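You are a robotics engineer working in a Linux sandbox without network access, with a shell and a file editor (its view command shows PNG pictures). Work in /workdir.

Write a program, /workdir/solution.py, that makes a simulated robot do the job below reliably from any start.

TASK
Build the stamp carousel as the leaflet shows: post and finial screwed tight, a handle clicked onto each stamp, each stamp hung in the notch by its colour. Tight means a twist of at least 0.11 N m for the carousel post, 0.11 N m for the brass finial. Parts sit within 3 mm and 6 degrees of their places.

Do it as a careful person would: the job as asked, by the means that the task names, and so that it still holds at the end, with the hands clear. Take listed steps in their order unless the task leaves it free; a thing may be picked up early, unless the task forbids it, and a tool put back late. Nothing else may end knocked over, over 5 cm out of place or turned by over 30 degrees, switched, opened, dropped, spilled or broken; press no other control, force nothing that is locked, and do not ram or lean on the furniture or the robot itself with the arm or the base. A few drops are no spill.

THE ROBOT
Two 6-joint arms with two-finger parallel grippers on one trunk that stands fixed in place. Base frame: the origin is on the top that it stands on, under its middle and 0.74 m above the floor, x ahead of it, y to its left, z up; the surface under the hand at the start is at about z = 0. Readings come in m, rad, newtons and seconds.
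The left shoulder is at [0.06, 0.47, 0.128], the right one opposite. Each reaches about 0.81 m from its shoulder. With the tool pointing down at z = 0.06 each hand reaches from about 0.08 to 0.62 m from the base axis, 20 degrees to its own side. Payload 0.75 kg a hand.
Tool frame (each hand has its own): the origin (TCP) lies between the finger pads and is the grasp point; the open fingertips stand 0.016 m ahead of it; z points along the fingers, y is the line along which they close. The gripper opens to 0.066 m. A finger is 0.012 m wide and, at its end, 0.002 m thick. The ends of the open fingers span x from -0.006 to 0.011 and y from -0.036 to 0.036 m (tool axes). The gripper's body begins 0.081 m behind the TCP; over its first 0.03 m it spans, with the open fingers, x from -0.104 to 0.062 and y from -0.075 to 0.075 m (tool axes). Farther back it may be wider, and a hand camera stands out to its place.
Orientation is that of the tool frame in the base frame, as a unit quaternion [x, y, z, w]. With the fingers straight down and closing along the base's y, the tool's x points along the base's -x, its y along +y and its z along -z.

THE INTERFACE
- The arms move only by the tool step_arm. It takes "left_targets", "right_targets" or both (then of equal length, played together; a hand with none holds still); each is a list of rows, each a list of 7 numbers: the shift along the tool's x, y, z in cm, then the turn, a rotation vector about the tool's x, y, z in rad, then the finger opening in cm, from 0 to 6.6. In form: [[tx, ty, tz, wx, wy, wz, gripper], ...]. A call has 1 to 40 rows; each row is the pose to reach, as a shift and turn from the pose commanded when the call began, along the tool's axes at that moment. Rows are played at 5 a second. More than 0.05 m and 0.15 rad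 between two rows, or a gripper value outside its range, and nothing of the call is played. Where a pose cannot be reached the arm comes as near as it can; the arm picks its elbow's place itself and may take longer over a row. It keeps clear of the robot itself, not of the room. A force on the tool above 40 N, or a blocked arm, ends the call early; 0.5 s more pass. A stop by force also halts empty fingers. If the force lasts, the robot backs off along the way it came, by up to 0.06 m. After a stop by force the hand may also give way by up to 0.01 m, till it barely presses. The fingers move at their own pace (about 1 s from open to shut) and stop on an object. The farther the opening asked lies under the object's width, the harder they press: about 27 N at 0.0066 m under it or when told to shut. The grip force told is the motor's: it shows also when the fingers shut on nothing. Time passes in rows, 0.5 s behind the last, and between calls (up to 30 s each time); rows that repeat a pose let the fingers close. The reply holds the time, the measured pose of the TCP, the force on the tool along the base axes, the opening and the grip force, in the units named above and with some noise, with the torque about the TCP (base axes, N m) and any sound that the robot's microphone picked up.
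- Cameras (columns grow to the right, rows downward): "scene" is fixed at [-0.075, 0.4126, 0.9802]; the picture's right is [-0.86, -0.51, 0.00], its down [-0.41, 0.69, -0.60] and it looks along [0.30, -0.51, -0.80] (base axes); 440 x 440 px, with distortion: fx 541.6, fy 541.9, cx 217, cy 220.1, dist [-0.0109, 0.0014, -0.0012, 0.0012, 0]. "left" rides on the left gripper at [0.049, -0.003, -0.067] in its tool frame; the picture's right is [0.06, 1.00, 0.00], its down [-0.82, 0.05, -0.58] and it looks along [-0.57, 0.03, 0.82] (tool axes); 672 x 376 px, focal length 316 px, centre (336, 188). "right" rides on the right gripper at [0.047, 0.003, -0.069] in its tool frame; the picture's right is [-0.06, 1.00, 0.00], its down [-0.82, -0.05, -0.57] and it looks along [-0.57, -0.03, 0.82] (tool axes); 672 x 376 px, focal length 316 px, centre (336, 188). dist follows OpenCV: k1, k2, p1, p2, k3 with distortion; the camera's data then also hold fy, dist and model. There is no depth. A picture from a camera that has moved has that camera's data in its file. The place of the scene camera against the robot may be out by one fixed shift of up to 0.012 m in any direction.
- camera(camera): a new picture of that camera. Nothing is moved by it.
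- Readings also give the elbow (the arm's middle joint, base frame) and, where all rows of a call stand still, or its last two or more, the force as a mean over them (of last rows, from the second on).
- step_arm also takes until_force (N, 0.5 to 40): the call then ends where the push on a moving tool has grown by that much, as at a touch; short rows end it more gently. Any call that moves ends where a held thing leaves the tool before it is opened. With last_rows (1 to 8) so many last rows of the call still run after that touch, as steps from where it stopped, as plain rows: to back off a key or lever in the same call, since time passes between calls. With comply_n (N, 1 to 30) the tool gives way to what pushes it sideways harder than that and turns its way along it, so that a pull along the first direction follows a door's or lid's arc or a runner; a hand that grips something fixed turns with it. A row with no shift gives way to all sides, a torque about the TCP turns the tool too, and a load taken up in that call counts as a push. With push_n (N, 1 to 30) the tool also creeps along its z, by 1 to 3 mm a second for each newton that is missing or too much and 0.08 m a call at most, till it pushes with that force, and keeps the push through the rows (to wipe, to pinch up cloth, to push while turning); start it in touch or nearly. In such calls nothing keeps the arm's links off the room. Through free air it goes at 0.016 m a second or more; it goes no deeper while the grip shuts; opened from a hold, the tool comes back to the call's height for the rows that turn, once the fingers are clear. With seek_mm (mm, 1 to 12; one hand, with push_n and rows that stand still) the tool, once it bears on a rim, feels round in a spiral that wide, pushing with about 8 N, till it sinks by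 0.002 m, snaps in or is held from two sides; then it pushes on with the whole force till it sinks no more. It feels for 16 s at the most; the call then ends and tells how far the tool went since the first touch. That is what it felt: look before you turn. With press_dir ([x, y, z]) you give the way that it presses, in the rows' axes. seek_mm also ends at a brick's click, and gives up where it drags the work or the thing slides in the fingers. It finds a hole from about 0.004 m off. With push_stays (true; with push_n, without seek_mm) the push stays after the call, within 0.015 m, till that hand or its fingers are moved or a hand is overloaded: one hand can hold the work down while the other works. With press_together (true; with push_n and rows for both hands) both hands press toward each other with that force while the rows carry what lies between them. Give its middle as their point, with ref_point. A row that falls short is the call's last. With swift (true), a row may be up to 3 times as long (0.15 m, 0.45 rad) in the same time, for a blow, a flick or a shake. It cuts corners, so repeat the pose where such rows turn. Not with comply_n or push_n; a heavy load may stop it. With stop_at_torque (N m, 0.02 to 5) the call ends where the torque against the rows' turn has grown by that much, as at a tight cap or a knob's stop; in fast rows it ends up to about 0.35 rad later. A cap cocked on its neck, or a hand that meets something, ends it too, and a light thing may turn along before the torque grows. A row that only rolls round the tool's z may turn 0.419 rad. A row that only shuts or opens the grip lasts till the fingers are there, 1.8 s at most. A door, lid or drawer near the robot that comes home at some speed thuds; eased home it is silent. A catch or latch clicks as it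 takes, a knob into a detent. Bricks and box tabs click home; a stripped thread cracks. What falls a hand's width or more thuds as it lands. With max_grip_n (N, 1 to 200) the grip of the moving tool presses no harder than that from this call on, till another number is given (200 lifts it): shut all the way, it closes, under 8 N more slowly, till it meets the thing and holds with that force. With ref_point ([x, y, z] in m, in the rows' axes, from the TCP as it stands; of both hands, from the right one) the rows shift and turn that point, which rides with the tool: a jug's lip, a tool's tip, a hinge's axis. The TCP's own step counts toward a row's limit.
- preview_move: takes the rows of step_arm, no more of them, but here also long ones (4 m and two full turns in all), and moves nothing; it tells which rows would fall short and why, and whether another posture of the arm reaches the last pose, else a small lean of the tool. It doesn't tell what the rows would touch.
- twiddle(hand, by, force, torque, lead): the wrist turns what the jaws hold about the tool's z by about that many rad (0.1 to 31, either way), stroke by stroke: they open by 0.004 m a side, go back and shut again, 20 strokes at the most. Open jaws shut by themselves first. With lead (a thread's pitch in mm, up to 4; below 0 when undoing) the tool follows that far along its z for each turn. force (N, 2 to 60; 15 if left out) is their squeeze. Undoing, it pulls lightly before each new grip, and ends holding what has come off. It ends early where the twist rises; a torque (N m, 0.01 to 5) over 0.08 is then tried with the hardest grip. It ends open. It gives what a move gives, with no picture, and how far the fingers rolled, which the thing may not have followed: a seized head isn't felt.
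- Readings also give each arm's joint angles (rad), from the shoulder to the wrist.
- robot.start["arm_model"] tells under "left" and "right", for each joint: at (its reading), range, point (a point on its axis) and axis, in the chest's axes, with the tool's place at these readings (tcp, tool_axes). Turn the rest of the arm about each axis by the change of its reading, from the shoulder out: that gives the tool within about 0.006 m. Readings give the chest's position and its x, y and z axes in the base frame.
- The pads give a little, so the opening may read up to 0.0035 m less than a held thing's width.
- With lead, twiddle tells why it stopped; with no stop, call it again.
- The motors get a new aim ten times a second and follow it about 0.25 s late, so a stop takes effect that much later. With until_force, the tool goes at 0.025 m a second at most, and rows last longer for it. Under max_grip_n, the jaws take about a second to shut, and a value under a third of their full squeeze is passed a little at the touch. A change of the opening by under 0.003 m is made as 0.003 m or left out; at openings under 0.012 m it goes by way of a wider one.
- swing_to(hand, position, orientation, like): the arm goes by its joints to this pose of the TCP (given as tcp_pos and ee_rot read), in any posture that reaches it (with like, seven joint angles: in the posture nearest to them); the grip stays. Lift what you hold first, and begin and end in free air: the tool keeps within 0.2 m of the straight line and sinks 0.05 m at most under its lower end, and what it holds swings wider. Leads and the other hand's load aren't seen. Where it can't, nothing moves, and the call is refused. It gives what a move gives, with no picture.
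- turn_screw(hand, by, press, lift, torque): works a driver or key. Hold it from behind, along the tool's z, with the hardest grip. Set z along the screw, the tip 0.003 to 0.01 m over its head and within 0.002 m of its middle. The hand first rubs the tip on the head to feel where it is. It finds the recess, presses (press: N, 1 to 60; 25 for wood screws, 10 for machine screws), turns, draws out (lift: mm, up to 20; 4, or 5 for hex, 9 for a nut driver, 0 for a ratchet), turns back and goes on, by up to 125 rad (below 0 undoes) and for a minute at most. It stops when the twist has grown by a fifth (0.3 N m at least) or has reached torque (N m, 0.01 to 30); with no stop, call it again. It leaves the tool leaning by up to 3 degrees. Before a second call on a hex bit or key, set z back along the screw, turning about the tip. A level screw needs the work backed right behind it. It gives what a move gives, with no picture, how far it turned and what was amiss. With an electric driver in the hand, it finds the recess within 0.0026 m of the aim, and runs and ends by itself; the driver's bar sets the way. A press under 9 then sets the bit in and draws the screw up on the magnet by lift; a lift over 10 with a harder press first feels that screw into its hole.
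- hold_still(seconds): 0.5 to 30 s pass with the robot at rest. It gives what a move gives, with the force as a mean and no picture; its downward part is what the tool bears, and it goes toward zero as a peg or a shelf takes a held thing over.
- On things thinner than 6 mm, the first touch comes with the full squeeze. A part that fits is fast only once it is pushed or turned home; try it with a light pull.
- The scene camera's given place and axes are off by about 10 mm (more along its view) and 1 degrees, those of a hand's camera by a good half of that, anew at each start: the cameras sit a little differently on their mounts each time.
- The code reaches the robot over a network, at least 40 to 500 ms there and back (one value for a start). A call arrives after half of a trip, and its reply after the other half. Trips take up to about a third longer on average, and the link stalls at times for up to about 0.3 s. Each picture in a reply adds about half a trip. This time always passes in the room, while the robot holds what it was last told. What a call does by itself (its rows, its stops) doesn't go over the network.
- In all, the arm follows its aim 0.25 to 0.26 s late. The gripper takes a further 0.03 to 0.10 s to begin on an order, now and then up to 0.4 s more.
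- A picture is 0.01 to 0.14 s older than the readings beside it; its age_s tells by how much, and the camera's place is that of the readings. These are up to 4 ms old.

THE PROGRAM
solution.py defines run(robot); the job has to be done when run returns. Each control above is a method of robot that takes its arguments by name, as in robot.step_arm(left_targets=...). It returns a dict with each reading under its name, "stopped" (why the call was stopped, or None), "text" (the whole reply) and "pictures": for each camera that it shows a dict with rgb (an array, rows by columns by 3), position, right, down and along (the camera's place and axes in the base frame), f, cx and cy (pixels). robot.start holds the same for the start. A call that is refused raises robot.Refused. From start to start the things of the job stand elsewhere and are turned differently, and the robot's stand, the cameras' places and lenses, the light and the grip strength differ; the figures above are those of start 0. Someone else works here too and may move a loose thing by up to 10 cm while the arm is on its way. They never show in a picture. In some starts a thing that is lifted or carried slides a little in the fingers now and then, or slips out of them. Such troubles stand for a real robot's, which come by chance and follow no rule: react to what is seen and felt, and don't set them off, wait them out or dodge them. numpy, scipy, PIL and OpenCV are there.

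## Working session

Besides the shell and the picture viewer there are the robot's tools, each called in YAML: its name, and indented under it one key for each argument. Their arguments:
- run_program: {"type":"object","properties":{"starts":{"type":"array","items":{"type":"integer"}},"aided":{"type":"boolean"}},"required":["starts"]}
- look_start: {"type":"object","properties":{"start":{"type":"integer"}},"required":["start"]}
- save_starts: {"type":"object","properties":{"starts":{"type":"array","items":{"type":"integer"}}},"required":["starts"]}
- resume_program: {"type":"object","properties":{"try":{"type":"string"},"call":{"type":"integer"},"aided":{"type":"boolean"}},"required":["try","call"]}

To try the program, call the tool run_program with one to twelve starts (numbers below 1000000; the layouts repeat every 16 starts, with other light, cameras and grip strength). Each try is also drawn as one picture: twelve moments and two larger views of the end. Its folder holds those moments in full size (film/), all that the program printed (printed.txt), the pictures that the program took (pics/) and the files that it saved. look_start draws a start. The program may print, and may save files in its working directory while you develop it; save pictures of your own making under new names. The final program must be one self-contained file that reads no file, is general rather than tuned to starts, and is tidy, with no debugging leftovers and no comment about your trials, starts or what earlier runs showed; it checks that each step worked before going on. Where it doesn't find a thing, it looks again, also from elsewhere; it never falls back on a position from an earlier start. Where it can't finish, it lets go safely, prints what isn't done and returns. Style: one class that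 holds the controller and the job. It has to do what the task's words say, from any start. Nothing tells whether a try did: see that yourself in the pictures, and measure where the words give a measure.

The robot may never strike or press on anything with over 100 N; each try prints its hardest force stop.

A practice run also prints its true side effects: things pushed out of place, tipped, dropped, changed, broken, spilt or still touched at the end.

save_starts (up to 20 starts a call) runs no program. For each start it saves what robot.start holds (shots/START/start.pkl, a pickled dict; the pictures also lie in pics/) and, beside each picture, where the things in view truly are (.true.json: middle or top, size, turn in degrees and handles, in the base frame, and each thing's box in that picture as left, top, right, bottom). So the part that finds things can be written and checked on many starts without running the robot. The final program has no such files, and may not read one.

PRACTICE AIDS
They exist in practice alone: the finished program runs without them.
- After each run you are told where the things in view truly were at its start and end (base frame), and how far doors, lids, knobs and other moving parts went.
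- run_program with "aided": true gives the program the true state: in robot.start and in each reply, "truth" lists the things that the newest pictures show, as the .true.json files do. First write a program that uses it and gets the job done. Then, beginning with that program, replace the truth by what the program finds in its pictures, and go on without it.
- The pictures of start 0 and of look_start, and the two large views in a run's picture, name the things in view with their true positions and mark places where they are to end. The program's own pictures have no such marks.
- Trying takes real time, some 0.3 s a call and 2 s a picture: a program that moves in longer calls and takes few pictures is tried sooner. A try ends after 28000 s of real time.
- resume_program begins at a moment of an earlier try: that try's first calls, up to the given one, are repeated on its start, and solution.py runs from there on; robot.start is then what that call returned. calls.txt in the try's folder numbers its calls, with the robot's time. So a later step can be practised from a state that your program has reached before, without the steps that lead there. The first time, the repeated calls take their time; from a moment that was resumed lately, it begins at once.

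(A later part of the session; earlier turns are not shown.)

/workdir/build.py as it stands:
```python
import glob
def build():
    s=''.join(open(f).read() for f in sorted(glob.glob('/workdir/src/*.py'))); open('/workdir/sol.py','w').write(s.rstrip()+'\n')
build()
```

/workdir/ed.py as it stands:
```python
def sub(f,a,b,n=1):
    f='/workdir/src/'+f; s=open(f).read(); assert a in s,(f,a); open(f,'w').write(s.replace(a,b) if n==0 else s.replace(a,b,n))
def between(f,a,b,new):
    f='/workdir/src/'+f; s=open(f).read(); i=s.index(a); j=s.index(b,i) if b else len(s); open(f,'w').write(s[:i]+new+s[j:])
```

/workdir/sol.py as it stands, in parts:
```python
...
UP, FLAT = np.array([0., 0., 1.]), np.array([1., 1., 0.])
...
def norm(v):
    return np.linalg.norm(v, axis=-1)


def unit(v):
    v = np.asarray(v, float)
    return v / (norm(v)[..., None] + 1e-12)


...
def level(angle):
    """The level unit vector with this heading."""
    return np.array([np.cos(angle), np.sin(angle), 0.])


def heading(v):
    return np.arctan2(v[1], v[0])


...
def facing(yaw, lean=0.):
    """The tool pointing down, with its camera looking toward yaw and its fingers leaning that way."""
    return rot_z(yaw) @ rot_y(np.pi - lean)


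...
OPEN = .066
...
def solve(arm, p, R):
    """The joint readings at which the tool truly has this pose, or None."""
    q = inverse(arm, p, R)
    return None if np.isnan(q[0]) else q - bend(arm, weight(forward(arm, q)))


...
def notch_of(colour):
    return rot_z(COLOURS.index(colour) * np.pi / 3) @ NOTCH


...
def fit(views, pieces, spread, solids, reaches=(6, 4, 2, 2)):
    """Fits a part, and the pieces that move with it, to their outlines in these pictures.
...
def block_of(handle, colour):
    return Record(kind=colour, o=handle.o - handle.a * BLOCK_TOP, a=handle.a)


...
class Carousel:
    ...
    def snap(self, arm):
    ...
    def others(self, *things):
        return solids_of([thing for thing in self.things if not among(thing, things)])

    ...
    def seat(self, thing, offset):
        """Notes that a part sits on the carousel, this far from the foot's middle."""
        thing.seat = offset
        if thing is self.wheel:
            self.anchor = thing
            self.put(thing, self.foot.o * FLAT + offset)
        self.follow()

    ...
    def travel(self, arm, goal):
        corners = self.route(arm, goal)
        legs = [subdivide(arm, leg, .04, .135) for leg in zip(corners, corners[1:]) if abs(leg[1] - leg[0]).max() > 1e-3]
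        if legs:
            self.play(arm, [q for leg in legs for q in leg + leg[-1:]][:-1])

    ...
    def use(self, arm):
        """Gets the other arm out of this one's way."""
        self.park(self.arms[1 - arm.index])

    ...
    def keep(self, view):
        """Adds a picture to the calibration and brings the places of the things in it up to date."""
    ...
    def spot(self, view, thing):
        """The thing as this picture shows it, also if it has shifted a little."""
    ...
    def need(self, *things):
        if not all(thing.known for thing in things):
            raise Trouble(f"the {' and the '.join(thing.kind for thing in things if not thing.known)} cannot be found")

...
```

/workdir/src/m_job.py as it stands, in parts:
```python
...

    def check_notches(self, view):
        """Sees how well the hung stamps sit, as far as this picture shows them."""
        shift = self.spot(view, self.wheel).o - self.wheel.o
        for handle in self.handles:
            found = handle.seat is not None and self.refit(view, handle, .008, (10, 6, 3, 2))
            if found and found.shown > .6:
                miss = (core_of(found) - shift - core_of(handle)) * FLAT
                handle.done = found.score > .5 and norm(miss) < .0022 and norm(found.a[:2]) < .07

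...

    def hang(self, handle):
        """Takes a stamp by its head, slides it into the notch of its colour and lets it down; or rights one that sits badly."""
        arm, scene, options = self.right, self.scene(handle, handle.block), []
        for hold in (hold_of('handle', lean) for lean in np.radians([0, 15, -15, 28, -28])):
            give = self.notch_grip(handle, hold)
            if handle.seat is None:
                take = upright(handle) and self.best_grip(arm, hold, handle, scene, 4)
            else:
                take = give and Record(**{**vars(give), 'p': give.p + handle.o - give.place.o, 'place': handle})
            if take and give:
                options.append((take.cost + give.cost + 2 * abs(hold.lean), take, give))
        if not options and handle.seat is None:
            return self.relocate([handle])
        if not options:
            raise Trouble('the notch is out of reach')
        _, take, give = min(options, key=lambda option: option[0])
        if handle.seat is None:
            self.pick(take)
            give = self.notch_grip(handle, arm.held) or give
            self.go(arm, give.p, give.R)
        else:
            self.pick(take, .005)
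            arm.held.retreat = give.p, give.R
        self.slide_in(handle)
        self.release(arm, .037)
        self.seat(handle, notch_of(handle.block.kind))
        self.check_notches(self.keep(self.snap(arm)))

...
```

```bash
cd /workdir && cat src/a_head.py src/c_parts.py src/e_world.py; cat rp.py; cat q12.py
```

```text
"""Builds the stamp carousel: post, wheel and finial onto the foot, then a handle onto each stamp and the stamp into its notch.

All parts are turned bodies, so one outline fit finds them in the pictures of the hand cameras. The same fits calibrate the
arms and the cameras' mounts as the job goes on. Lengths are in metres and angles in radians unless a table says otherwise.
"""
from functools import lru_cache, partial
from types import SimpleNamespace as Record

import cv2
import numpy as np
from scipy.spatial.transform import Rotation

cv2.setNumThreads(1)
UP, FLAT = np.array([0., 0., 1.]), np.array([1., 1., 0.])
NOWHERE = -UP    # the place of a part that is not on the table


def mm(values, columns=None):
    values = np.array(values, float) / 1000
    return values.reshape(-1, columns) if columns else values


def norm(v):
    return np.linalg.norm(v, axis=-1)


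def unit(v):
    v = np.asarray(v, float)
    return v / (norm(v)[..., None] + 1e-12)


def cross(a, b):
    return a[..., [1, 2, 0]] * b[..., [2, 0, 1]] - a[..., [2, 0, 1]] * b[..., [1, 2, 0]]


def among(thing, things):
    return any(thing is other for other in things)


def level(angle):
    """The level unit vector with this heading."""
    return np.array([np.cos(angle), np.sin(angle), 0.])


def heading(v):
    return np.arctan2(v[1], v[0])


def across(axis):
    """Two unit vectors at right angles to the axis and to each other; the first is level."""
    first = unit(cross(UP, axis)) if abs(axis[2]) < .95 else unit(cross(np.array([0., 1., 0.]), axis))
    return np.array([first, cross(axis, first)])


def rotation(vector):
    return cv2.Rodrigues(np.asarray(vector, float))[0]


def rotvec(matrix):
    return Rotation.from_matrix(matrix).as_rotvec()


def turning(first, second):
    """The least rotation that takes the first direction to the second."""
    normal = cross(first, second)
    return rotation(unit(normal if norm(normal) > 1e-6 else across(first)[0]) * np.arctan2(norm(normal), first @ second))


def rot_y(angle):
    c, s = np.cos(angle), np.sin(angle)
    return np.array([[c, 0, s], [0, 1, 0], [-s, 0, c]])


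def rot_z(angle):
    c, s = np.cos(angle), np.sin(angle)
    return np.array([[c, -s, 0], [s, c, 0], [0, 0, 1]])


def facing(yaw, lean=0.):
    """The tool pointing down, with its camera looking toward yaw and its fingers leaning that way."""
    return rot_z(yaw) @ rot_y(np.pi - lean)


# --------------------------------------------------------------------------------------------------------------- the parts

# Hue in degrees, chroma and brightness of each material, as: none below, full from, full up to, none above.
PAINT = {'red': ((-10, -3, 13, 19), (.12, .3, 9, 9), (40, 80, 999, 999)),
         'yellow': ((46, 52, 64, 74), (.16, .4, 9, 9), (70, 140, 999, 999)),
         'green': ((85, 105, 145, 160), (.25, .4, 9, 9), (25, 50, 999, 999)),
         'blue': ((190, 203, 232, 245), (.12, .3, 9, 9), (30, 60, 999, 999)),
         'purple': ((-105, -92, -55, -42), (.1, .28, 9, 9), (30, 60, 999, 999)),
         'pink': ((-62, -45, 12, 26), (.0, .06, .75, .95), (30, 60, 999, 999)),
         'brass': ((32, 39, 57, 66), (.45, .8, 9, 9), (20, 40, 999, 999)),
         'beech': ((29, 36, 58, 66), (.14, .26, .95, 1.2), (60, 110, 999, 999)),
         'walnut': ((10, 17, 29, 35), (.18, .36, 1.2, 1.5), (12, 25, 180, 230)),
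         'rubber': ((-14, -6, 14, 22), (.3, .55, 9, 9), (10, 20, 999, 999)),
         'black': ((-120, -100, 70, 95), (-1, 0, .32, .45), (-1, 0, 115, 210))}
MAT = -.015 + .18j    # the mat's tint in neutral light
COLOURS = ('red', 'yellow', 'green', 'blue', 'purple', 'pink')    # the leaflet's order, anticlockwise round the wheel
BOARD_TOP, BLOCK_TOP = .010, .0197
# Heights above the table at which a part meets the pin that it goes onto, comes to rest on it, and ends when it is home.
FITS = {'post': mm([38, 31.2, 26]), 'wheel': mm([132, 96, 96]), 'finial': mm([132, 126.5, 120]), 'handle': mm([29, 20.7, 19.7])}
PITCH = {'post': .00125, 'finial': .001}
DOT = mm([34, 0, 6])                       # where the middle of a colour dot lies on the wheel
NOTCH = mm([58, 0, 66.8])                  # where the handle of a hung stamp stands, from the foot's middle
HOVER = .008                               # how far above that it slides in
LIP = .105                                 # the fingertips stay this high, or they catch the wheel's raised edge as they open
# How a part may have moved in the fingers: by sliding up or down; a handle, with its round head, also by turning aside.
SLIPS = [(0, 0), (-.005, 0), (-.01, 0), (.007, 0), (.014, 0), (0, .3), (0, -.3), (0, .6), (0, -.6)]
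SPIRAL = np.array([0 * UP] * 2 + [level(angle) for angle in np.radians([0, 120, 240, 60, 180, 300])])    # where a fit is tried


def part(paint, profile, solids, core, rests, grasp, width, trim=()):
    """Lengths in mm, angles in degrees.
    profile: radius and height of its outline; solids: radius, bottom and top of the cylinders that stand for it;
    core: radius and height of its thickest piece; rests: height of the core and tilt in the ways that it may come to rest;
    grasp: the height at which it is taken from above, from the side, and where on the pads (x, and back from the tips);
    width: least and most opening when held; trim: other materials, each with the heights between which it lies."""
    solids = mm(solids, 3)
    probes = [(r, level(a), z) for r, low, high in solids if r > .004 for z in np.linspace(low, high, int((high - low) / .016) + 3)[1:-1]
              for a in np.linspace(0, 2 * np.pi, max(6, int(r / .003)), endpoint=False)]
    rims = [r * level(a) + UP * z for r, low, high in solids for z in (low, high) for a in np.linspace(0, 6.28, 4 + int(r / .004))[1:]]
    return Record(paint=paint, profile=mm(profile, 2), solids=solids, core=mm(core), grasp=mm(grasp), width=mm(width),
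                  trim=trim, length=max(high for r, _, high in solids if r > .004),
                  rests=[(z / 1000, np.radians(tilt)) for z, tilt in rests], rims=np.array(rims),
                  inside=np.array([way * r * .7 + UP * z for r, way, z in probes]),
                  outside=np.array([way * (r * 1.15 + .005) + UP * z for r, way, z in probes]))


PARTS = {
    'foot': part('black', [0, 0, 60, 0, 60, 6, 58, 7.5, 15.5, 15, 12, 26, 4, 26, 4, 37, 3, 38, 0, 38],
                 [60, 0, 8, 38, 8, 13, 14, 13, 26, 4, 26, 38], (45, 9), [(9, 0)], (33.5, 33.5, 3, 5), (3.5, 10)),
    'post': part('brass', [0, 0, 12, 0, 12, 14, 9, 14, 9, 66, 13, 66, 13, 70, 5, 70, 5, 93, 4, 94, 3, 94, 3, 105, 2, 106, 0, 106],
                 [12, 0, 14, 9, 14, 66, 13, 66, 70, 4.5, 70, 106], (11, 50), [(50, 0), (12.5, 89)], (51, 42, 1, 6), (16, 25)),
    'wheel': part('beech', [0, 0, 75.3, 0, 75.3, 8, 15, 8, 15, 24, 0, 24],
                  [75, 0, 8, 15, 8, 24], (55, 6), [(6, 0)], (17, 17, 2.5, 6), (25, 31)),
    'finial': part('brass', [0, 0, 12.4, 0, 12.4, 11.5, 10.8, 18, 6.7, 23, 1.5, 27, 0, 27],
                   [12.4, 0, 18, 7, 18, 27], (12.4, 11), [(11, 0), (12.4, 90)], (9, 8, 1.5, 5.5), (20, 26)),
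    'handle': part('walnut', [0, 0, 10, 0, 10, 11, 4.5, 16, 4.5, 35.2, 11.8, 35.2, 12.5, 39.6, 12.5, 46.8, 10.1, 52, 4.3, 56, 0, 56],
                   [10, 0, 13, 4.5, 13, 35, 12.5, 35, 54], (12.5, 44),
                   [(44, 0), (54, 0), (63.7, 0), (12.5, 86), (22.5, 86), (12.5, 100), (22.5, 72)], (43.2, 43.2, 3, 6.5), (17, 27)),
    **{colour: part(colour, [0, 0, 17, 0, 17, 3, 18, 3, 18, 19, 17, 19.7, 3.5, 19.7, 3.5, 28.3, 2.5, 29.4, 0, 29.4],
                    [18, 0, 19.7, 3.5, 19.7, 29], (18, 12), [(12, 0), (22, 0), (18, 90), (16, 145), (17, 180)], (11.5, 11, 3, 7), (31, 37),
                    [('rubber', -1, 2.9), ('beech', 19.8, 30)]) for colour in COLOURS},
    **{kind: Record(paint=paint, profile=mm(profile, 2), solids=mm(solids, 3), core=mm(core), trim=())
       for kind, paint, profile, solids, core in [
           ('rim', 'beech', [0, 0, 75.3, 0, 75.3, 8, 0, 8], [], (55, 4)),
           ('hub', 'beech', [0, 6, 15, 6, 15, 24, 0, 24], [15, 6, 24], (15, 6)),
           *((colour + ' dot', colour, [0, -.01, 8, -.01, 8, 0, 0, 0], [], (8, 0)) for colour in COLOURS)]}}


def ramp(x, knots):
    return np.clip(np.minimum((x - knots[0]) / (knots[1] - knots[0]), (knots[3] - x) / (knots[3] - knots[2] + 1e-6)), 0, 1)


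def tint(rgb):
    """The colour apart from its brightness, as a complex number."""
    logs = np.log(rgb.astype(np.float32) + 6)
    return logs[..., 0] - (logs[..., 1] + logs[..., 2]) / 2 + .866j * (logs[..., 1] - logs[..., 2])


def shades(rgb):
    """Hue in degrees, chroma and brightness."""
    colour = tint(rgb)
    return np.angle(colour, deg=True), abs(colour), np.maximum(np.maximum(rgb[..., 0], rgb[..., 1]), rgb[..., 2]).astype(np.float32)


def likeness(paint, rgb, leeway=0):
    """How well these pixels fit a material, from 0 to 1. Dark ones, which take on the hue of what lies near, are given leeway."""
    hues, chromas, values = PAINT[paint]
    hue, chroma, value = shades(rgb)
    middle = (hues[1] + hues[2]) / 2
    off = (hue - middle + 180) % 360 - 180
    by_hue = ramp(middle + off - np.sign(off) * np.minimum(abs(off), leeway * ramp(value, (-1, 0, 100, 170))), hues)
    if paint == 'black':
        by_hue = np.maximum(by_hue, np.clip(2 - chroma / .06, 0, 1))
    return by_hue * ramp(chroma, chromas) * ramp(value, values)


def mat_tint(views, low=0, high=255):
    """The tint of the mat where it is about this bright in these pictures."""
    cells = [project(view, CELLS[::4, ::4].reshape(-1, 3)) for view in views]
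    rgb = np.concatenate([sample(view.image, p)[in_view(view, p)] for view, p in zip(views, cells)])
    tints = tint(rgb)
    green = tints[((tints * np.exp(-2.1j)).real > .04) & (low <= rgb[:, 1]) & (rgb[:, 1] <= high)]
    return np.median(green.real) + 1j * np.median(green.imag) if len(green) > 50 else MAT


def white_balance(cast):
    """A table of levels that takes this colour cast out of a picture and leaves full white as it is."""
    levels, gains = np.arange(256.)[:, None], np.exp(-2 / 3 * (cast * np.exp(-2j * np.pi / 3 * np.arange(3))).real)
    return np.minimum(levels * gains ** (1 - (levels / 255) ** 12), 255).round().astype(np.uint8)[None]


def bare(arm, rgb):
    """Whether these pixels show the mat, by its tint in this arm's camera."""
    change = (tint(rgb) - arm.mat) * np.exp(-2.1j)
    return (change.real > -.065) & (abs(change) < .2)


def solids_of(things):
    """Rows of base point, axis, radius and length."""
    rows = [(*(thing.o + thing.a * low), *thing.a, r, high - low) for thing in things for r, low, high in PARTS[thing.kind].solids]
    return np.array(rows).reshape(-1, 8)


def core_of(thing):
    return thing.o + thing.a * PARTS[thing.kind].core[1]


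def top_of(thing):
    return thing.o[2] + (PARTS[thing.kind].rims @ turning(UP, thing.a)[2]).max()


def notch_of(colour):
    return rot_z(COLOURS.index(colour) * np.pi / 3) @ NOTCH


def upright(thing):
    return thing.a[2] > .97


def solid_distance(points, solids):
    """The distance of each point from the nearest of these cylinders."""
    if not len(solids):
        return np.full(len(points), 1.)
    base, axis, radius, length = solids[:, :3], solids[:, 3:6], solids[:, 6], solids[:, 7]
    along = points @ axis.T - (base * axis).sum(1)
    squared = (points ** 2).sum(1)[:, None] - 2 * points @ base.T + (base ** 2).sum(1)
    out, over = np.sqrt(np.maximum(squared - along ** 2, 0)) - radius, abs(along - length / 2) - length / 2
    return np.where((out > 0) & (over > 0), np.hypot(out, over), np.maximum(out, over)).min(1)


def box_distance(points, box):
    excess = abs((points - box.centre) @ box.axes) - box.half
    return norm(np.maximum(excess, 0)) + np.minimum(excess.max(1), 0)


def hidden(points, eye, solids, margin=.001):
    """Whether one of these cylinders stands between each point and the eye."""
    base, axis, radius, length = solids[:, :3], solids[:, 3:6], solids[:, 6] + margin, solids[:, 7]
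    sight = eye - points
    along, rate = points @ axis.T - (base * axis).sum(1), sight @ axis.T + 1e-12
    a = (sight ** 2).sum(1)[:, None] - rate ** 2 + 1e-12
    b = (points * sight).sum(1)[:, None] - sight @ base.T - along * rate
    c = (points ** 2).sum(1)[:, None] - 2 * points @ base.T + (base ** 2).sum(1) - along ** 2 - radius ** 2
    root = np.sqrt(np.maximum(b * b - a * c, 0))
    bottom, top = -along / rate, (length - along) / rate
    enter = np.maximum(np.maximum((-b - root) / a, np.minimum(bottom, top)), .02)
    return (enter < np.minimum(np.minimum((-b + root) / a, np.maximum(bottom, top)), 1)).any(1)


# ---------------------------------------------------------------------------------------------------------------- the room

LEAFLET_LEAN = np.radians(30)
BOARD_HALF = mm([80, 57.5, 5])
BOARD_PEGS = mm([(x, y, 5) for x in (-55, 0, 55) for y in (-30, 30)])
CLUTTER_TOP = .03
CELL = .003
CELLS = np.stack(np.meshgrid(np.arange(*AREA[:, 0], CELL), np.arange(*AREA[:, 1], CELL), 0.), -1)[:, :, 0]


def cell_of(points):
    return (points[..., :2] - AREA[0]) / CELL


# Cylinders that stand for the trunk and the arms' bases.
ROBOT = np.array([(0, 0, 0, *UP, .08, .6)] + [(.06, y, 0, *UP, r, h) for y in (-.47, .47) for r, h in ((.112, .078), (.07, .19))])
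# Cuts through a finger: z, least and most x, inner and outer y from the pad, and the room to be left round it.
FINGER_CUTS = mm([16, 0, 7, 0, 2, 0, 10, -3, 9, 0, 4.5, 0, 3, -6, 10.5, 1, 8, 0, -5, -9, 12, 1.5, 11, .5, -13, -12, 14, 2, 15, 1,
                  -21, -15, 15.5, 3, 18, 1.5, -33, -20, 19, 4, 23, 2, -45, -25, 23, 5, 27, 3, -58, -29, 26, 5, 29, 4], 6)
# Balls that fill the rest of the hand: rail, camera, bracket and wrist.
HAND_BALLS = mm([(x, y, z, 14) for x, z in ((-13, -82), (13, -82), (-23, -98), (23, -98)) for y in range(-66, 67, 22)]
                + [(x, y, z, 14) for x, z in ((36, -70), (52, -68), (53, -88)) for y in (-9, 9)]
                + [(x, y, z, 18) for x in (-54, -80, -106) for y in (-14, 14) for z in (-106, -126)]
                + [(0, 0, z, 42) for z in range(-120, -221, -25)])


@lru_cache(None)
def hand_balls(opening_mm):
    fingers = [(x, side * (opening_mm / 2000 + y), z, room) for z, low, high, inner, outer, room in FINGER_CUTS
               for side in (1, -1) for x, y in ((low, inner), (high, inner), (low, outer), ((low + high) / 2, outer), (high, outer))]
    return np.r_[fingers, HAND_BALLS]


def hold_of(kind, lean=0., skew=0., shallow=0.):
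    """How a part sits in the hand, as its origin and axis in the tool's frame. The hand leans from that axis about the line of
    the pads, and is skewed about its own z."""
    top, side, x, back = PARTS[kind].grasp
    axis = rot_z(skew) @ rot_y(-lean) @ -UP
    height, x = (top, x) if abs(lean) < .3 else (side, .003)
    return Record(kind=kind, o=[x, 0, .016 - back + shallow] - axis * height, a=axis, lean=lean, skew=skew,
                  price=1.2 * bool(shallow) + 4 * abs(skew))


def in_room(hold, chain):
    return Record(kind=hold.kind, o=chain.p + chain.R @ hold.o, a=chain.R @ hold.a)


def block_of(handle, colour):
    return Record(kind=colour, o=handle.o - handle.a * BLOCK_TOP, a=handle.a)


def bring(hold, origin, axis, R):
    """The tool's pose, turned the least from R, that has what it holds at this place."""
    R = turning(R @ hold.a, axis) @ R
    return origin - R @ hold.o, R


def way_out(arm, p, R):
    """The shift that lifts the tool by one unit between the pads; close to the arm's base it slants away from that."""
    outward = (p - arm.shoulder) * FLAT
    way = UP + unit(outward) * .7 * (norm(outward) < .16)
    way -= (way @ R[:, 1]) * R[:, 1]
    return way / way[2]


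def strain(arm, q, R):
    """How awkward and inexact these postures are, and how near to where the arm has been stopped before."""
    spare = np.minimum(q - arm.cal[:6] - arm.limits[:, 0], arm.limits[:, 1] - q + arm.cal[:6]).min(1)
    return (5 * np.maximum(.75 - q[:, 2], 0) + 3 * np.maximum(q[:, 2] - 2.4, 0) + .15 * q[:, 3] ** 2 + 6 * np.maximum(.7 - q[:, 4], 0)
            + 1.2 * (1 + R[:, 2, 2]) + 3 * R[:, 2, 1] ** 2 + 50 * np.maximum(.07 - spare, 0)
            + sum(4 * (abs(q - stop).max(1) < .25) for stop in arm.stops))
"""offline look at a run: R=Run('026_start0'); c=R.state(99); v=R.view(c,108)"""
import pickle,glob,dev
from sol import *
import sol
from dbg import crop,sheet
np.set_printoptions(precision=1,suppress=True,linewidth=220)
class Run:
    def __init__(s,name):
        s.name=name; s.L=[]
        with open(f'/workdir/runs/{name}/log.pkl','rb') as f:
            while True:
                try: s.L.append(pickle.load(f))
                except Exception: break
    def state(s,n):
        fs=sorted(glob.glob(f'/workdir/runs/{s.name}/state*.pkl')); f=[x for x in fs if int(x[-8:-4])<=n][-1]
        c=Carousel.__new__(Carousel); vars(c).update(pickle.load(open(f,'rb'))); [vars(a).setdefault('balance',white_balance(0)) for a in c.arms]; return c
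    def at(s,c,i):
        j=i
        while 'right_joint angles' not in s.L[j][2]: j-=1
        c.read(s.L[j][2])
    def view(s,c,i):
        n,k,r=s.L[i]; assert n=='camera',n
        s.at(c,i); import copy; r=dev.unpack(copy.deepcopy(r)); c.robot=Record(camera=lambda camera:r)
        return c.snap(c.left if k['camera']=='left' else c.right)
    def truth(s,i,name):
        while True:
            t=[t for t in s.L[i][2].get('truth',[]) if name in t['name']]
            if t: return t
            i-=1
def draw(view,things,solids=np.zeros((0,8)),text='',reach=3,scale=1):
    im=cv2.resize(view.image,None,fx=scale,fy=scale,interpolation=cv2.INTER_CUBIC); free=cv2.resize(view.free,None,fx=scale,fy=scale)
    im[(free==0)&(np.indices(free.shape).sum(0)%8==0)]=(255,255,0)
    for th in things:
        P,N=outline(PARTS[th.kind].profile,th.o,th.a,view.eye,.003); u=project(view,P); n=unit((N@view.R)[:,:2]); sh=in_view(view,u)&~hidden(P,view.eye,solids)
        off,con,inn=edges(view,u,n,PARTS[th.kind].paint,reach)
        for p,e,s,c in zip(u*scale+(scale-1)/2,(u+n*off[:,None])*scale+(scale-1)/2,sh,con):
            if s: cv2.circle(im,tuple(int(i) for i in p.round()),1,(255,0,255),-1); cv2.circle(im,tuple(int(i) for i in e.round()),1,(0,255,255) if c>.5 else (0,0,255),-1)
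    im=im[::-1,::-1].copy(); cv2.putText(im,text,(2,12),0,.42,(255,255,255),3); cv2.putText(im,text,(2,12),0,.42,(0,0,0),1); return im
import pickle,numpy as np,glob
np.set_printoptions(precision=2,suppress=True,linewidth=200)
A=np.concatenate([pickle.load(open(f,'rb')) for f in glob.glob('/tmp/notch_*.pkl')])
for o in (2,8):
  print('spread',o)
  for lo,hi in ((0,.2),(.2,.3),(.3,.45),(.45,.6),(.6,3)):
    for s0,s1 in ((0,.8),(.8,2)):
      m=(A[:,o+3]>=lo)&(A[:,o+3]<hi)&(A[:,o+2]>=s0)&(A[:,o+2]<s1); e=A[m,o:o+2]-A[m,:2]
      if m.any(): print('  shown',lo,hi,'score',s0,m.sum(),'mean',e.mean(0),'sd',e.std(0),'max',abs(e).max(0))
print(A[A[:,0]>59.9][:,[14,15,16,0,1,8,9,10,11]])
```

```bash
cd /workdir && cat q11.py; python3 q12.py 2>&1 | head -40; sed -n '/^def fit(/,/^def guesses/p' src/d_vision.py
```

```text
from rp import *
import sys,re,glob
rows=[]
for run in sys.argv[1:]:
    R=Run(run); log=open(f'runs/{run}/trace.log').read()
    for n in [int(x) for x in re.findall(r'#(\d+) t\d+ check_notches',log)]:
        c=R.state(n+3); 
        if c.anchor is not c.wheel: continue
        if not c.wheel.spot: c.put(c.wheel,c.wheel.o)
        c.right.held=None; v=R.view(c,n)
        try: w=c.spot(v,c.wheel)
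        except Trouble: continue
        shift=w.o-c.wheel.o; W=R.truth(n,'wheel')[0]
        for h in c.handles:
            if h.seat is None: continue
            k=COLOURS.index(h.block.kind); F=rot_z(np.radians(W['yaw']-90+60*k))
            ds=[(np.subtract(t['centre'],W['centre']))@F for t in R.L[n][2]['truth'] if 'handle' in t['name']]
            ds=[d for d in ds if norm(d[:2]-[.058,0])<.01]
            if not ds: continue
            out=[]
            for spread in ([.008,.008,.0027,.026,.026,.026],[.008,.008,.0004,.01,.01,.01]):
                p=Record(kind='handle',o=h.o+shift,a=UP)
                f=fit([v],[p,block_of(p,h.block.kind)],spread,c.others(h,h.block),(10,6,3,2))
                if f: out.append(np.r_[((core_of(f)-core_of(p))@rot_z(c.wheel_yaw+k*np.pi/3))[:2]*1e3+[58,0],f.score,f.shown,f.traces[0].shown,f.traces[0].score])
            if len(out)==2: rows.append(np.r_[ds[0][:2]*1e3,out[0],out[1],int(run[9:]),n,k])
pickle.dump(np.array(rows),open('/tmp/notch_%s.pkl'%sys.argv[1][:3],'wb'))
spread 2
  shown 0 0.2 score 0 8 mean [-1.87  1.59] sd [1.52 1.65] max [4.69 4.36]
  shown 0 0.2 score 0.8 29 mean [0.02 0.37] sd [0.64 0.77] max [1.35 2.87]
  shown 0.2 0.3 score 0 4 mean [-1.3   1.28] sd [1.43 1.27] max [3.58 3.45]
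  shown 0.2 0.3 score 0.8 31 mean [0.09 0.33] sd [0.56 1.18] max [1.54 3.66]
  shown 0.3 0.45 score 0 10 mean [-2.76 -0.87] sd [1.27 2.03] max [4.02 3.89]
  shown 0.3 0.45 score 0.8 106 mean [ 0.69 -0.03] sd [0.84 0.66] max [2.98 2.36]
  shown 0.45 0.6 score 0 12 mean [-0.73 -0.03] sd [1.22 0.87] max [4.38 2.02]
  shown 0.45 0.6 score 0.8 73 mean [ 0.28 -0.04] sd [0.87 0.75] max [4.24 3.81]
  shown 0.6 3 score 0 7 mean [1.02 0.12] sd [2.   1.57] max [3.55 3.39]
  shown 0.6 3 score 0.8 157 mean [-0.28 -0.17] sd [0.53 0.62] max [1.81 2.2 ]
spread 8
  shown 0 0.2 score 0 7 mean [-1.64  1.36] sd [1.73 1.78] max [4.42 4.23]
  shown 0 0.2 score 0.8 30 mean [-0.03  0.35] sd [0.59 0.8 ] max [1.14 2.95]
  shown 0.2 0.3 score 0 6 mean [-1.9   2.19] sd [1.29 1.58] max [3.89 4.49]
  shown 0.2 0.3 score 0.8 29 mean [0.11 0.08] sd [0.46 0.76] max [0.92 1.66]
  shown 0.3 0.45 score 0 9 mean [-2.68 -0.26] sd [1.42 2.2 ] max [4.17 3.98]
  shown 0.3 0.45 score 0.8 85 mean [ 0.18 -0.04] sd [0.63 0.55] max [1.83 1.43]
  shown 0.45 0.6 score 0 8 mean [-1.12 -0.53] sd [1.14 0.79] max [3.5  2.18]
  shown 0.45 0.6 score 0.8 90 mean [0.02 0.01] sd [0.63 0.55] max [2.23 1.45]
  shown 0.6 3 score 0 5 mean [0.16 0.73] sd [0.89 1.81] max [1.28 4.18]
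  shown 0.6 3 score 0.8 168 mean [ 0.   -0.19] sd [0.52 0.6 ] max [1.57 2.19]
[[  50.    762.      5.     61.72   -0.43   62.2    -0.47    0.88    1.18]
 [  51.    385.      0.     59.91    0.6    59.77   -0.8     0.89    0.9 ]
 [  51.    472.      0.     59.91   -0.44   59.56   -0.15    0.92    0.15]
 [  51.    677.      0.     60.02   -1.03   59.14   -0.72    1.      0.3 ]
 [  51.    768.      0.     60.41   -0.72   59.62   -0.88    0.98    0.4 ]
 [  51.    907.      0.     60.41   -0.72   59.64   -0.7     0.84    0.75]
 [  51.    909.      0.     60.41   -0.72   56.91   -1.76    0.46    0.58]
 [  51.    911.      0.     60.41   -0.72   59.55   -0.45    0.96    0.65]
 [  49.    812.      2.     59.93   -0.74   56.16   -0.43    0.64    0.41]
 [  49.    814.      2.     59.93   -0.74   59.63   -0.5     0.98    0.65]
 [  49.   1040.      2.     59.93   -0.74   55.85   -0.14    0.65    0.41]
 [  49.   1042.      2.     59.93   -0.74   59.65   -0.52    0.94    0.65]
 [  52.    787.      0.     60.96   -0.01   60.67   -0.22    1.      0.35]
 [  52.    858.      0.     61.07    0.34   61.13   -0.22    0.96    0.38]
 [  52.    954.      0.     61.72   -0.43   60.97   -0.08    1.      0.58]
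 [  52.    956.      0.     61.72   -0.43   60.78   -0.23    0.95    0.56]]
def fit(views, pieces, spread, solids, reaches=(6, 4, 2, 2)):
    """Fits a part, and the pieces that move with it, to their outlines in these pictures.
    spread: how far it may shift along, and turn about, the base's axes; solids: what may hide it."""
    prior = np.diag(np.asarray(spread, float) ** -2) if np.ndim(spread) == 1 else np.linalg.inv(spread)
    moved, traces = np.zeros(6), []
    for reach in reaches:
        pivot = core_of(pieces[0])
        traces = [t for piece in pieces for blinds in [np.r_[solids, solids_of(other for other in pieces if other is not piece)]]
                  for t in (trace(view, piece, pivot, reach, blinds) for view in views) if t]
        if not traces:
            return None
        slopes, offsets, trust = (np.concatenate([getattr(t, name) for t in traces]) for name in ('slopes', 'offsets', 'trust'))
        step = np.zeros(6)
        for scale in (.6 * reach, .35 * reach, .25 * reach):
            matrix, pull = normal_equations(slopes, offsets - slopes @ step, trust * .3, scale)
            step += np.linalg.solve(matrix + prior, pull - prior @ (moved + step))
        pieces, moved = [shifted(piece, pivot, step) for piece in pieces], moved + step
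    return Record(**vars(pieces[0]), pieces=pieces, traces=traces, information=matrix, pull=prior @ moved, moved=moved, size=traces[0].size,
                  score=np.average([t.score for t in traces], weights=[t.shown * t.size for t in traces]), shown=sum(t.shown for t in traces),
                  sharp=np.concatenate([t.sharp for t in traces]))


def plain(found, least=.55):
    """Whether a fit shows its part beyond doubt."""
    return bool(found and found.score > least and found.shown > .4)


def fit_wheel(view, wheel, spread, solids, reach, yaw):
    """Fits the wheel by its hub, its rim and its colour dots. The heading of the red notch is None unless a dot shows well;
    where the dots leave a doubt, the one nearer to yaw is taken."""
    pieces, frame = [Record(kind=kind, o=wheel.o, a=wheel.a) for kind in ('hub', 'rim')], turning(UP, wheel.a)
    angles = np.arange(72) * np.pi / 36
    ring = np.array([wheel.o + frame @ rot_z(angle) @ DOT for angle in angles])
    pixels = project(view, ring)
    rgb, shown = sample(view.image, pixels), in_view(view, pixels) & ~hidden(ring, view.eye, np.r_[solids, solids_of(pieces)])
    votes = sum(np.roll(likeness(colour, rgb) * shown, -12 * k) for k, colour in enumerate(COLOURS))
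    votes = sum(np.roll(votes, k) * (3 - abs(k)) for k in range(-2, 3)) / 9
    red = (votes + .7 * (np.cos(angles - yaw) > .87)).argmax()
    if votes[red] > .8:
        pieces += [Record(kind=colour + ' dot', o=ring[(red + 12 * k) % 72], a=wheel.a) for k, colour in enumerate(COLOURS)]
    found = fit([view], pieces, spread, solids, (reach,) * (reach > 14) + (14, 8, 5, 3, 2))
    if found:
        dots = sum(t.score * t.shown for t in found.traces if t.kind.endswith('dot'))
        found.kind, found.yaw = 'wheel', heading(found.pieces[2].o - found.o) if dots > .9 else None
    return found


def guesses(views, kind, rests, count):
```

```bash
cd /workdir && cat src/i_plan.py; sed -n '/^def guesses/,$p' src/d_vision.py
```

```text
    # ---- planning

    def scene(self, *ignored):
        pegs = [(*(board.centre + board.axes @ peg), *UP, .0035, .008) for board in self.boards for peg in BOARD_PEGS]
        return np.r_[solids_of(thing for thing in self.parts if not among(thing, ignored)), ROBOT, np.reshape(pegs, (-1, 8))]

    def load(self, arm):
        """The parts in a hand, in the tool's frame."""
        hold = arm.held
        return [] if not hold else [hold, block_of(hold, hold.thing.block.kind)] if hold.thing.block else [hold]

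    def gaps(self, scene, chain, balls):
        """The room between the arm and the parts, the table, the clutter, the leaflets and the board."""
        forearm = np.linspace(chain.points[2], chain.points[3], 8)
        points, radii = np.r_[chain.p + balls[:, :3] @ chain.R.T, forearm], np.r_[balls[:, 3], [.04] * 8]
        low = (points[:, 2] - radii).min()
        tops = np.maximum(scene[:, 2], scene[:, 2] + scene[:, 5] * scene[:, 7]) + scene[:, 6] * np.hypot(scene[:, 3], scene[:, 4])
        found = [solid_distance(points, scene[tops > low - .03]), 1.5 * points[:, 2],
                 np.hypot(sample(self.clutter, cell_of(points)), np.maximum(points[:, 2] - CLUTTER_TOP, 0))]
        return np.array([(distance - radii).min() for distance in found + [box_distance(points, box) for box in self.leaflets + self.boards]])

    def crowding(self, scene, chain, opening, via):
        """The price of the lack of room round the hand, here and shifted by via. Its body may not be under the wheel either."""
        balls = hand_balls(round(opening * 1000))
        if self.anchor is self.wheel:
            balls = np.r_[balls, balls + np.r_[via @ chain.R, 0], HAND_BALLS + np.r_[.07 * chain.R[2], 0]]
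        gaps = self.gaps(scene, chain, balls)
        return np.inf if gaps.min() < self.least_gap else 3 * (np.maximum(1 - gaps / .008, 0) ** 2).sum()

    def squeezed(self, plan, *arguments):
        """What a planner comes up with, if need be with less room round the hand than is wished for."""
        for self.least_gap in (.0015, -.001, -.004):
            result = plan(*arguments)
            if result:
                break
        self.least_gap = .0015
        return result

    def best_grip(self, arm, hold, place, scene, bound=np.inf, via=UP * .035, toward=0 * UP, roll=None):
        """The best pose in which the hand has this hold on a part at this place, or None. The arm must also reach the pose shifted
        by via; the camera is to look toward the given direction, and the last joint is to stand near roll."""
        _, first = bring(hold, place.o, place.a, np.eye(3))
        R = Rotation.from_rotvec(np.outer(np.arange(36) * np.pi / 18, place.a)).as_matrix() @ first
        p = place.o - R @ hold.o
        q, shifted = inverse(arm, p, R), inverse(arm, p + via, R)
        costs = (hold.price + (strain(arm, q, R) + strain(arm, shifted, R)) / 2 + .06 * abs(q[:, 5] - (roll or arm.q[5]))
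                 + norm(toward) + R[..., 0] @ (toward + self.whim))
        usable = (R[:, 2, 2] < -.35) & (abs(R[:, 2, 1]) < .6) & (np.minimum(q, shifted)[:, 4] > .35) & (abs(q[:, 5]) < 2.8)
        costs, best = np.where(usable & np.isfinite(costs), costs, np.inf), None
        for i in np.argsort(costs):
            for play, price in ((.013, 0), (.006, .7)):
                if costs[i] + price < bound:
                    opening = PARTS[hold.kind].width[1] + play + .01 * abs(hold.skew)
                    cost = costs[i] + price + self.crowding(scene, forward(arm, q[i]), opening, via)
                    if cost < bound:
                        best, bound = Record(arm=arm, hold=hold, place=place, p=p[i], R=R[i], opening=opening, cost=cost), cost
        return best

    def top_grip(self, thing, bound=np.inf):
        return self.best_grip(self.right, hold_of(thing.kind), thing, self.scene(thing, thing.block), bound)

    def suits(self, site, radius=.1):
        """Whether the right arm can work on a carousel that stands here: over its axis, and this far out all round it."""
        places = [(site + UP * height, (0,)) for height in (.026, .095)]
        places += [(site + level(angle) * radius + UP * NOTCH[2], (0, .26, -.26)) for angle in np.arange(12) * np.pi / 6]
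        return all(any(self.best_grip(self.right, hold_of('handle', lean), Record(o=origin, a=UP), ROBOT, 3) for lean in leans)
                   for origin, leans in places)

    def room_at(self, cells, scene):
        return np.min([solid_distance(cells + UP * .005, scene), sample(self.unknown, cell_of(cells))]
                      + [box_distance(cells, box) for box in self.boards + self.leaflets], axis=0)

    def free_places(self, kind, height, standing, scene):
        """Ways for a part to stand or lie on the mat with room round it, each with a price for how well they suit the right arm."""
        cells, site = CELLS[::5, ::5].reshape(-1, 3), self.foot.o * FLAT if self.site is None else self.site
        if kind == 'foot':
            return [Record(kind=kind, o=site, a=UP, price=0)]
        room = self.room_at(cells, scene) - max(PARTS[kind].core[0] - .018, 0)
        from_foot, reach = norm(cells - site) - .06 * (kind == 'wheel'), norm(cells[:, :2] - self.right.shoulder[:2])
        prices = (3 * np.maximum(1 - room / .06, 0) ** 2 + 25 * np.maximum(reach - .46, 0) + 25 * np.maximum(.24 - reach, 0)
                  + 30 * np.maximum(.17 - from_foot, 0) + 20 * np.maximum(.2 - norm(cells), 0) + 2 * norm(cells - [.28, -.12, 0]))
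        usable = (room > (.028 if standing else .04)) & (from_foot > .125) & (reach < .66) & (cells[:, 0] > .1)
        chosen, places, model = np.zeros((0, 3)), [], PARTS[kind]
        for i in np.argsort(prices):
            if usable[i] and len(chosen) < 50 and (norm(chosen - cells[i]) > .035).all():
                chosen = np.r_[chosen, cells[i:i + 1]]
                if standing:
                    poses, leans = [(cells[i] + UP * height, UP)], [0]
                else:
                    tilt, leans = np.radians(96) if height else [tilt for _, tilt in model.rests if tilt][0], np.radians([52, -52])
                    axes = [level(yaw) * np.sin(tilt) + UP * np.cos(tilt) for yaw in np.arange(8) * np.pi / 4]
                    poses = [(cells[i] + UP * max(model.core[0], .0125) - axis * (model.core[1] - [.015, .015, 0]), axis) for axis in axes]
                for origin, axis in poses:
                    place = Record(kind=kind, o=origin, a=axis)
                    grips = [self.best_grip(self.right, hold_of(kind, lean), place, scene, 3) for lean in leans]
                    place.price = prices[i] + min([grip.cost for grip in grips if grip] + [7])
                    places.append(place)
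        return sorted(places, key=lambda place: place.price)

    def best_place(self, arm, hold, places, scene, bound=14.):
        best = None
        for place in places:
            grip = place.price < bound and self.best_grip(arm, hold, place, scene, bound - place.price)
            if grip:
                grip.cost += place.price
                best, bound = grip, grip.cost
        return best

    def best_move(self, things):
        """The cheapest way to take one of these like things and set it down where the right arm can go on with it: the grip,
        and the places that are free for it. None if there is no way."""
        kind, height, options = things[0].kind, BLOCK_TOP if things[0].block else 0, []
        for thing in things:
            scene = self.scene(thing, thing.block)
            holds = ([(lean, 0, 0) for lean in (0, 15, -15, 28, -28, 40, -40)] if upright(thing) else
                     [(lean * sign, skew, shallow) for lean in (45, 52, 59, 66, 78, 90, 105, 120, 135) for sign in (1, -1)
                      for skew in (0, .35, -.35) for shallow in (0, .003)])
            for arm in self.arms:
                for lean, skew, shallow in holds:
                    grip = self.best_grip(arm, hold_of(kind, np.radians(lean), skew, shallow), thing, scene, 16)
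                    if grip:
                        cost = grip.cost + .5 * (arm is self.left)
                        options += [(cost, grip, True)] * (abs(lean) < 70) + [(cost + 4, grip, False)] * (not upright(thing))
        scene = self.scene(*things, things[0].block) if len(things) == 1 else self.scene()
        places, prices, best, bound = {}, {}, None, np.inf
        for cost, grip, standing in sorted(options, key=lambda option: option[0]):
            if cost + .6 >= bound:
                break
            if standing not in places:
                places[standing] = self.free_places(kind, height, standing, scene)
            key = grip.arm.name, grip.hold.lean, standing
            if key not in prices:
                place = self.best_place(grip.arm, hold_of(kind, grip.hold.lean), places[standing], scene, min(14, bound - cost))
                prices[key] = place.cost if place else np.inf
            if cost + prices[key] < bound:
                best, bound = (grip, standing), cost + prices[key]
        return best

def guesses(views, kind, rests, count):
    """Poses at which the colours in these pictures suggest such a part, the likeliest first."""
    model = PARTS[kind]
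    maps, centres, axes = [], [], []
    for view in views:
        free = (view.free[::2, ::2] > 0).astype(np.float32)
        like = likeness(model.paint, cv2.GaussianBlur(view.image, (3, 3), 0)[::2, ::2]) * free
        maps.append(np.dstack([like, free]))
        blurred = cv2.GaussianBlur(like, (0, 0), .25 * model.core[0] * view.f / max(1.15 * view.eye[2], .1))
        rows, columns = np.nonzero((blurred == cv2.dilate(blurred, np.ones((7, 7)))) & (blurred > .25))
        best = np.argsort(-blurred[rows, columns])[:30]
        for ray in sight(view, 2. * np.c_[columns[best], rows[best]]):
            for height, tilt in rests:
                centre = view.eye + ray * (height - view.eye[2]) / min(ray[2], -1e-3)
                if norm(centre - view.eye) < .5 and (centre[:2] > AREA[0]).all() and (centre[:2] < AREA[1]).all():
                    for yaw in np.arange(16 if tilt else 1) * np.pi / 8:
                        centres.append(centre)
                        axes.append(level(yaw) * np.sin(tilt) + UP * np.cos(tilt))

    def merit(centres, axes):
        side = unit(cross(axes + [1e-3, 0, 0], UP))
        frames, origins, shares = np.stack([side, cross(axes, side), axes], 1), centres - axes * model.core[1], []
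        for probes in (model.inside, model.outside):
            points, sums = origins[:, None] + probes @ frames, np.zeros((len(origins), 2))
            for view, colours in zip(views, maps):
                near = (norm(centres - view.eye) < .5) & (abs(project(view, centres) - view.centre) < view.centre + 30).all(1)
                sums[near] += sample(colours, project(view, points[near]) / 2, cv2.BORDER_CONSTANT).mean(1)
            shares.append(sums[:, 0] / (sums[:, 1] + .1 * np.sqrt(len(views))))
        return shares[0] - .6 * shares[1]

    if not centres:
        return []
    centres, axes = np.array(centres), np.array(axes)
    order = np.argsort(-merit(centres, axes))
    cells = np.c_[centres[order] / model.core[0], axes[order] * 1.5].round()
    order = order[np.sort(np.unique(cells, axis=0, return_index=True)[1])[:count]]
    centres, axes, rows = centres[order], axes[order], np.arange(len(order))
    for step in max(model.length, 2 * model.core[0]) * np.array([.2, .12, .07, .035]):
        trials = centres[:, None] + step * np.array([0 * UP] + [level(a + step * 999) for a in np.arange(8) * np.pi / 4])
        merits = merit(trials.reshape(-1, 3), axes.repeat(9, 0)).reshape(-1, 9)
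        centres, best = trials[rows, merits.argmax(1)], merits.max(1)
    return [Record(kind=kind, o=centres[i] - axes[i] * model.core[1], a=axes[i]) for i in np.argsort(-best) if best[i] > .12]


def deepest_shade(views, block):
    """The chroma of the most colourful patches of a block, which tells red from pink however the light bleaches their tops."""
    first, second = across(block.a)
    rim = np.array([.016 * (np.cos(a) * first + np.sin(a) * second) + z * block.a for a in np.arange(24) * np.pi / 12 for z in (.006, .013)])
    pixels = [project(view, block.o + rim) for view in views]
    hue, chroma, _ = shades(np.concatenate([sample(view.image, p)[in_view(view, p)] for view, p in zip(views, pixels)]))
    return np.percentile(np.r_[chroma[abs(hue + 10) < 26], 0], 90)


def overlap(first, second):
    """Whether two parts would claim the same room."""
    inner = first.o + np.outer(np.linspace(.25, .75, 5) * PARTS[first.kind].length, first.a)
    return solid_distance(inner, solids_of([second])).min() < .002
```

```bash
cd /workdir && export OMP_NUM_THREADS=1 OPENBLAS_NUM_THREADS=1; cat > /tmp/e1.py <<'EOF'
from ed import *
between('m_job.py','    def check_notches(self, view):','    def hang(self, handle):','''    def check_notches(self, views):
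        """Sees how well the hung stamps sit, as far as these pictures show them."""
        hung = [(handle, []) for handle in self.handles if handle.seat is not None]
        for view in views:
            shift = (self.spot(view, self.wheel).o - self.wheel.o) * FLAT
            for handle, fits in hung:
                place = Record(kind='handle', o=handle.o + shift, a=UP)
                fits.append(fit([view], [place, block_of(place, handle.block.kind)], [.008, .008, .0004, .01, .01, .01],
                                self.others(handle, handle.block), (10, 6, 3, 2)))
        for handle, fits in hung:
            fits = [f for f in fits if f and f.score > .8 and f.shown > .2] or [f for f in fits if f and f.shown > .6]
            if fits:
                miss, outward = np.mean([f.moved[:3] for f in fits], axis=0), unit((handle.o - self.wheel.o) * FLAT)
                handle.done = max(f.score for f in fits) > .5 and miss @ outward < .002 and norm(miss) < .004

    def inspect(self):
        """Looks down on the wheel from three sides."""
        arm, views = self.right, []
        self.need(self.wheel)
        self.use(arm)
        arm.opening = OPEN
        for toward in heading(self.wheel.o - arm.shoulder) + np.array([-2, 0, 2]):
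            goal = solve(arm, self.wheel.o * FLAT - level(toward) * .04 + UP * .2, facing(toward, -.15))
            if goal is not None:
                self.travel(arm, goal)
                views.append(self.keep(self.snap(arm)))
        self.check_notches(views)

''')
sub('m_job.py','''        self.seat(handle, notch_of(handle.block.kind))
        self.check_notches(self.keep(self.snap(arm)))''','''        self.seat(handle, notch_of(handle.block.kind))
        self.check_notches([self.keep(self.snap(arm))])''')
EOF
PYTHONPATH=. python3 /tmp/e1.py; python3 build.py; grep -n -i "trouble\|review\|check_seat" runs/035_start52/trace.log | cut -c1-170 | head -30; cat trace.txt | head -80
```

```text
85:Trouble: the finial is not where it was
87:#134 t189 review 
89:  #168 t237 check_seat [,,,,,,,,,,,,,,,] finial[ 196.9 -363.2   -0. ] [   0.     0.   123.2]
98:Trouble: the fingers have missed the finial
100:#182 t259 review 
101:  #214 t306 check_seat [,,,,,,,,,,,,,,] finial[ 250.  -159.6  123.2] [   0.     0.   123.2]
286:Trouble: the handle is not where it was
288:#445 t644 review 
290:  #479 t696 check_seat [,,,,,,,,,,,,,,,] handle[ 287.5 -115.7   66.8] [ 58.    0.   66.8]
357:Trouble: the stamp has caught on the wheel
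366:#565 t816 review 
368:  #599 t866 check_seat [,,,,,,,,,,,,,,,] handle[ 287.1 -115.2   66.8] [ 58.    0.   66.8]
370:  #599 t866 check_seat [,,,,,,,,,,,,,,,] handle[ 387.2 -274.7   19.7] [ 29.   50.2  66.8]


# ======== development trace (not part of the final program)
import pickle as _pk, time as _tm, traceback as _tb
_log = open('trace.log', 'w'); _say = print
def print(*a, **k):
    _say(*a, file=_log, flush=True)
    if a[0] == 'Trouble:' and not isinstance(a[1], Trouble): _tb.print_exc(); _tb.print_exc(file=_log)
    if str(a[0]).startswith(('Trouble', 'Not done', 'The car', 'clock', 'TRUE')): _say(f'#{_R[0].n}', *[str(x)[:400 if str(a[0]) == 'TRUE' else 90] for x in a], flush=True)
_R = []
np.set_printoptions(precision=1, suppress=True, linewidth=250, sign=' ')
class _Rec:
    def __init__(s, robot):
        s.r = robot; s.start = robot.start; s.Refused = robot.Refused; s.f = open('log.pkl', 'wb'); s.n = 0; s.truth = []; s.dump('start', {}, robot.start); _R.append(s)
    def dump(s, n, k, r):
        r = dict(r); pics = {}
        for key, p in (r.get('pictures') or {}).items():
            p = dict(p); p['png'] = cv2.imencode('.png', p.pop('rgb')[:, :, ::-1])[1].tobytes(); pics[key] = p
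        r['pictures'] = pics; _pk.dump((n, k, r), s.f); s.f.flush()
    def __getattr__(s, name):
        def call(**kw):
            s.n += 1; r = getattr(s.r, name)(**kw); s.dump(name, kw, r); s.truth = r.get('truth') or s.truth
            if name != 'camera':
                t = r['text'].split('chest axes')[-1].split('\n')[1:] + [l for l in r['text'].split('\n') if 'out of reach' in l]; t = [l for l in t if not l.startswith('truth') and not l.startswith('stops so far')]
                if t: print(f'      #{s.n} TEXT', ' / '.join(t)[:330])
            return r
        return call
_depth = [0]
def _t(x):
    if isinstance(x, np.ndarray): return str(x * 1e3) if x.shape == (3,) else ''
    if isinstance(x, (float, np.floating)): return f'{x * 1e3:.1f}'
    if isinstance(x, list): return '[' + ','.join(_t(y) for y in x) + ']'
    if hasattr(x, 'image'): return ''
    if hasattr(x, 'shoulder'): return x.name[0].upper()
    if hasattr(x, 'hold'): return f'{x.arm.name[0].upper()} {_t(x.place)} lean{np.degrees(x.hold.lean):.0f} skew{x.hold.skew} price{x.hold.price:.1f} c{x.cost:.1f} open{x.opening * 1e3:.0f}'
    if hasattr(x, 'kind'): return f'{x.kind}{x.o * 1e3}' + (f'a{x.a * 100}' if x.a[2] < .9995 else '') + (f's{x.score:.2f}/{x.shown:.1f}' if hasattr(x, 'score') else '')
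    return '' if x is None else str(x)
def _wrap(name, before, after=None):
    f = getattr(Carousel, name)
    def g(self, *a, **k):
        head = lambda: f"{'  ' * _depth[0]}#{self.robot.n} t{self.reply['clock']:.0f} {name} " + ' '.join(_t(x) for x in a)
        if before:
            print(head(), flush=True)
        _depth[0] += 1
        try: r = f(self, *a, **k)
        finally: _depth[0] -= 1
        if after: print(head(), '->', after(self, a, r), flush=True)
        return r
    setattr(Carousel, name, g)
def _ckpt(name):
    f = getattr(Carousel, name)
    def g(self, *a):
        _pk.dump({k: v for k, v in vars(self).items() if k != 'robot'}, open(f'state{self.robot.n:04d}.pkl', 'wb')); return f(self, *a)
    setattr(Carousel, name, g)
_res = lambda c, a, r: _t(r)
for _n in 'survey clear_foot screw_on put_wheel_on make_stamp hang add_stamp free_hands review click screw tighten insert thread_wheel slide_in relocate place_held wiggle let_go pick inspect forget check_seat'.split(): _wrap(_n, True)
for _n in 'spot lower settle release'.split(): _wrap(_n, False, _res)
_wrap('measure_hold', False, lambda c, a, r: f'{_t(r)} in hand {(a[0].arm.held.o + a[0].arm.held.a * PARTS[r.kind].grasp[0]) * 1e3} w{a[0].arm.width * 1e3:.1f} {"" if a[0].arm.held.seen else "UNSEEN"}')
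_wrap('put', False, lambda c, a, r: '')
def _true(c):
    T = c.robot.truth; w = [t for t in T if 'wheel' in t['name']]; out = []
    for k, colour in enumerate(COLOURS):
        for t in T:
            if w and t['name'] == colour + ' stamp block' and t['centre'][2] > .04:
                d = (np.subtract(t['centre'], w[0]['centre'])) @ rot_z(np.radians(w[0]['yaw'] - 90 + 60 * k)) * 1e3
                out.append(f"{colour[:3]} r{d[0]:.0f} t{d[1]:.0f} z{d[2]:.0f} tilt{t.get('tilt')}")
    return '; '.join(out)
_wrap('check_notches', False, lambda c, a, r: f'yaw {np.degrees(c.wheel_yaw):.1f} ' + ' '.join(f"{h.block.kind[:3]}:{int(h.done)}" + (f"{_t(Record(kind='', o=(core_of(f) - core_of(h)) * FLAT, a=f.a, score=f.score, shown=f.shown))}" if f else '') for h in c.handles if h.seat is not None for f in [c.refit(a[0], h, .008, (10, 6, 3, 2))]) + ' TRUE ' + _true(c))
_wrap('roll', False, lambda c, a, r: f"q5 {a[0].q[5]:.2f} tq {c.reply['right_torque'][2]} {true_chain(a[0], a[0].q).p * 1e3} F{c.reply['right_contact_force']} w{a[0].width * 1e3:.1f}")
_wrap('press', False, lambda c, a, r: f"{true_chain(a[0], a[0].q).p * 1e3} F{c.reply[a[0].name + '_contact_force']}")
for _n in 'screw_on put_wheel_on inspect make_stamp hang click free_hands'.split(): _ckpt(_n)
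def run(robot):
    c = Carousel.__new__(Carousel) if RESUME else Carousel(_Rec(robot)); t0 = _tm.process_time()
    if RESUME: c.robot = _Rec(robot)
    try:
        if RESUME:
            vars(c).update(_pk.load(open(RESUME, 'rb'))); [vars(a).setdefault('balance', white_balance(0)) for a in c.arms]; c.read(robot.start)
        exec(SCRIPT)
    except Exception: _tb.print_exc(); _tb.print_exc(file=_log)
    if robot.start.get('truth'): c.robot.camera(camera='scene'); print('TRUE', _true(c))
```

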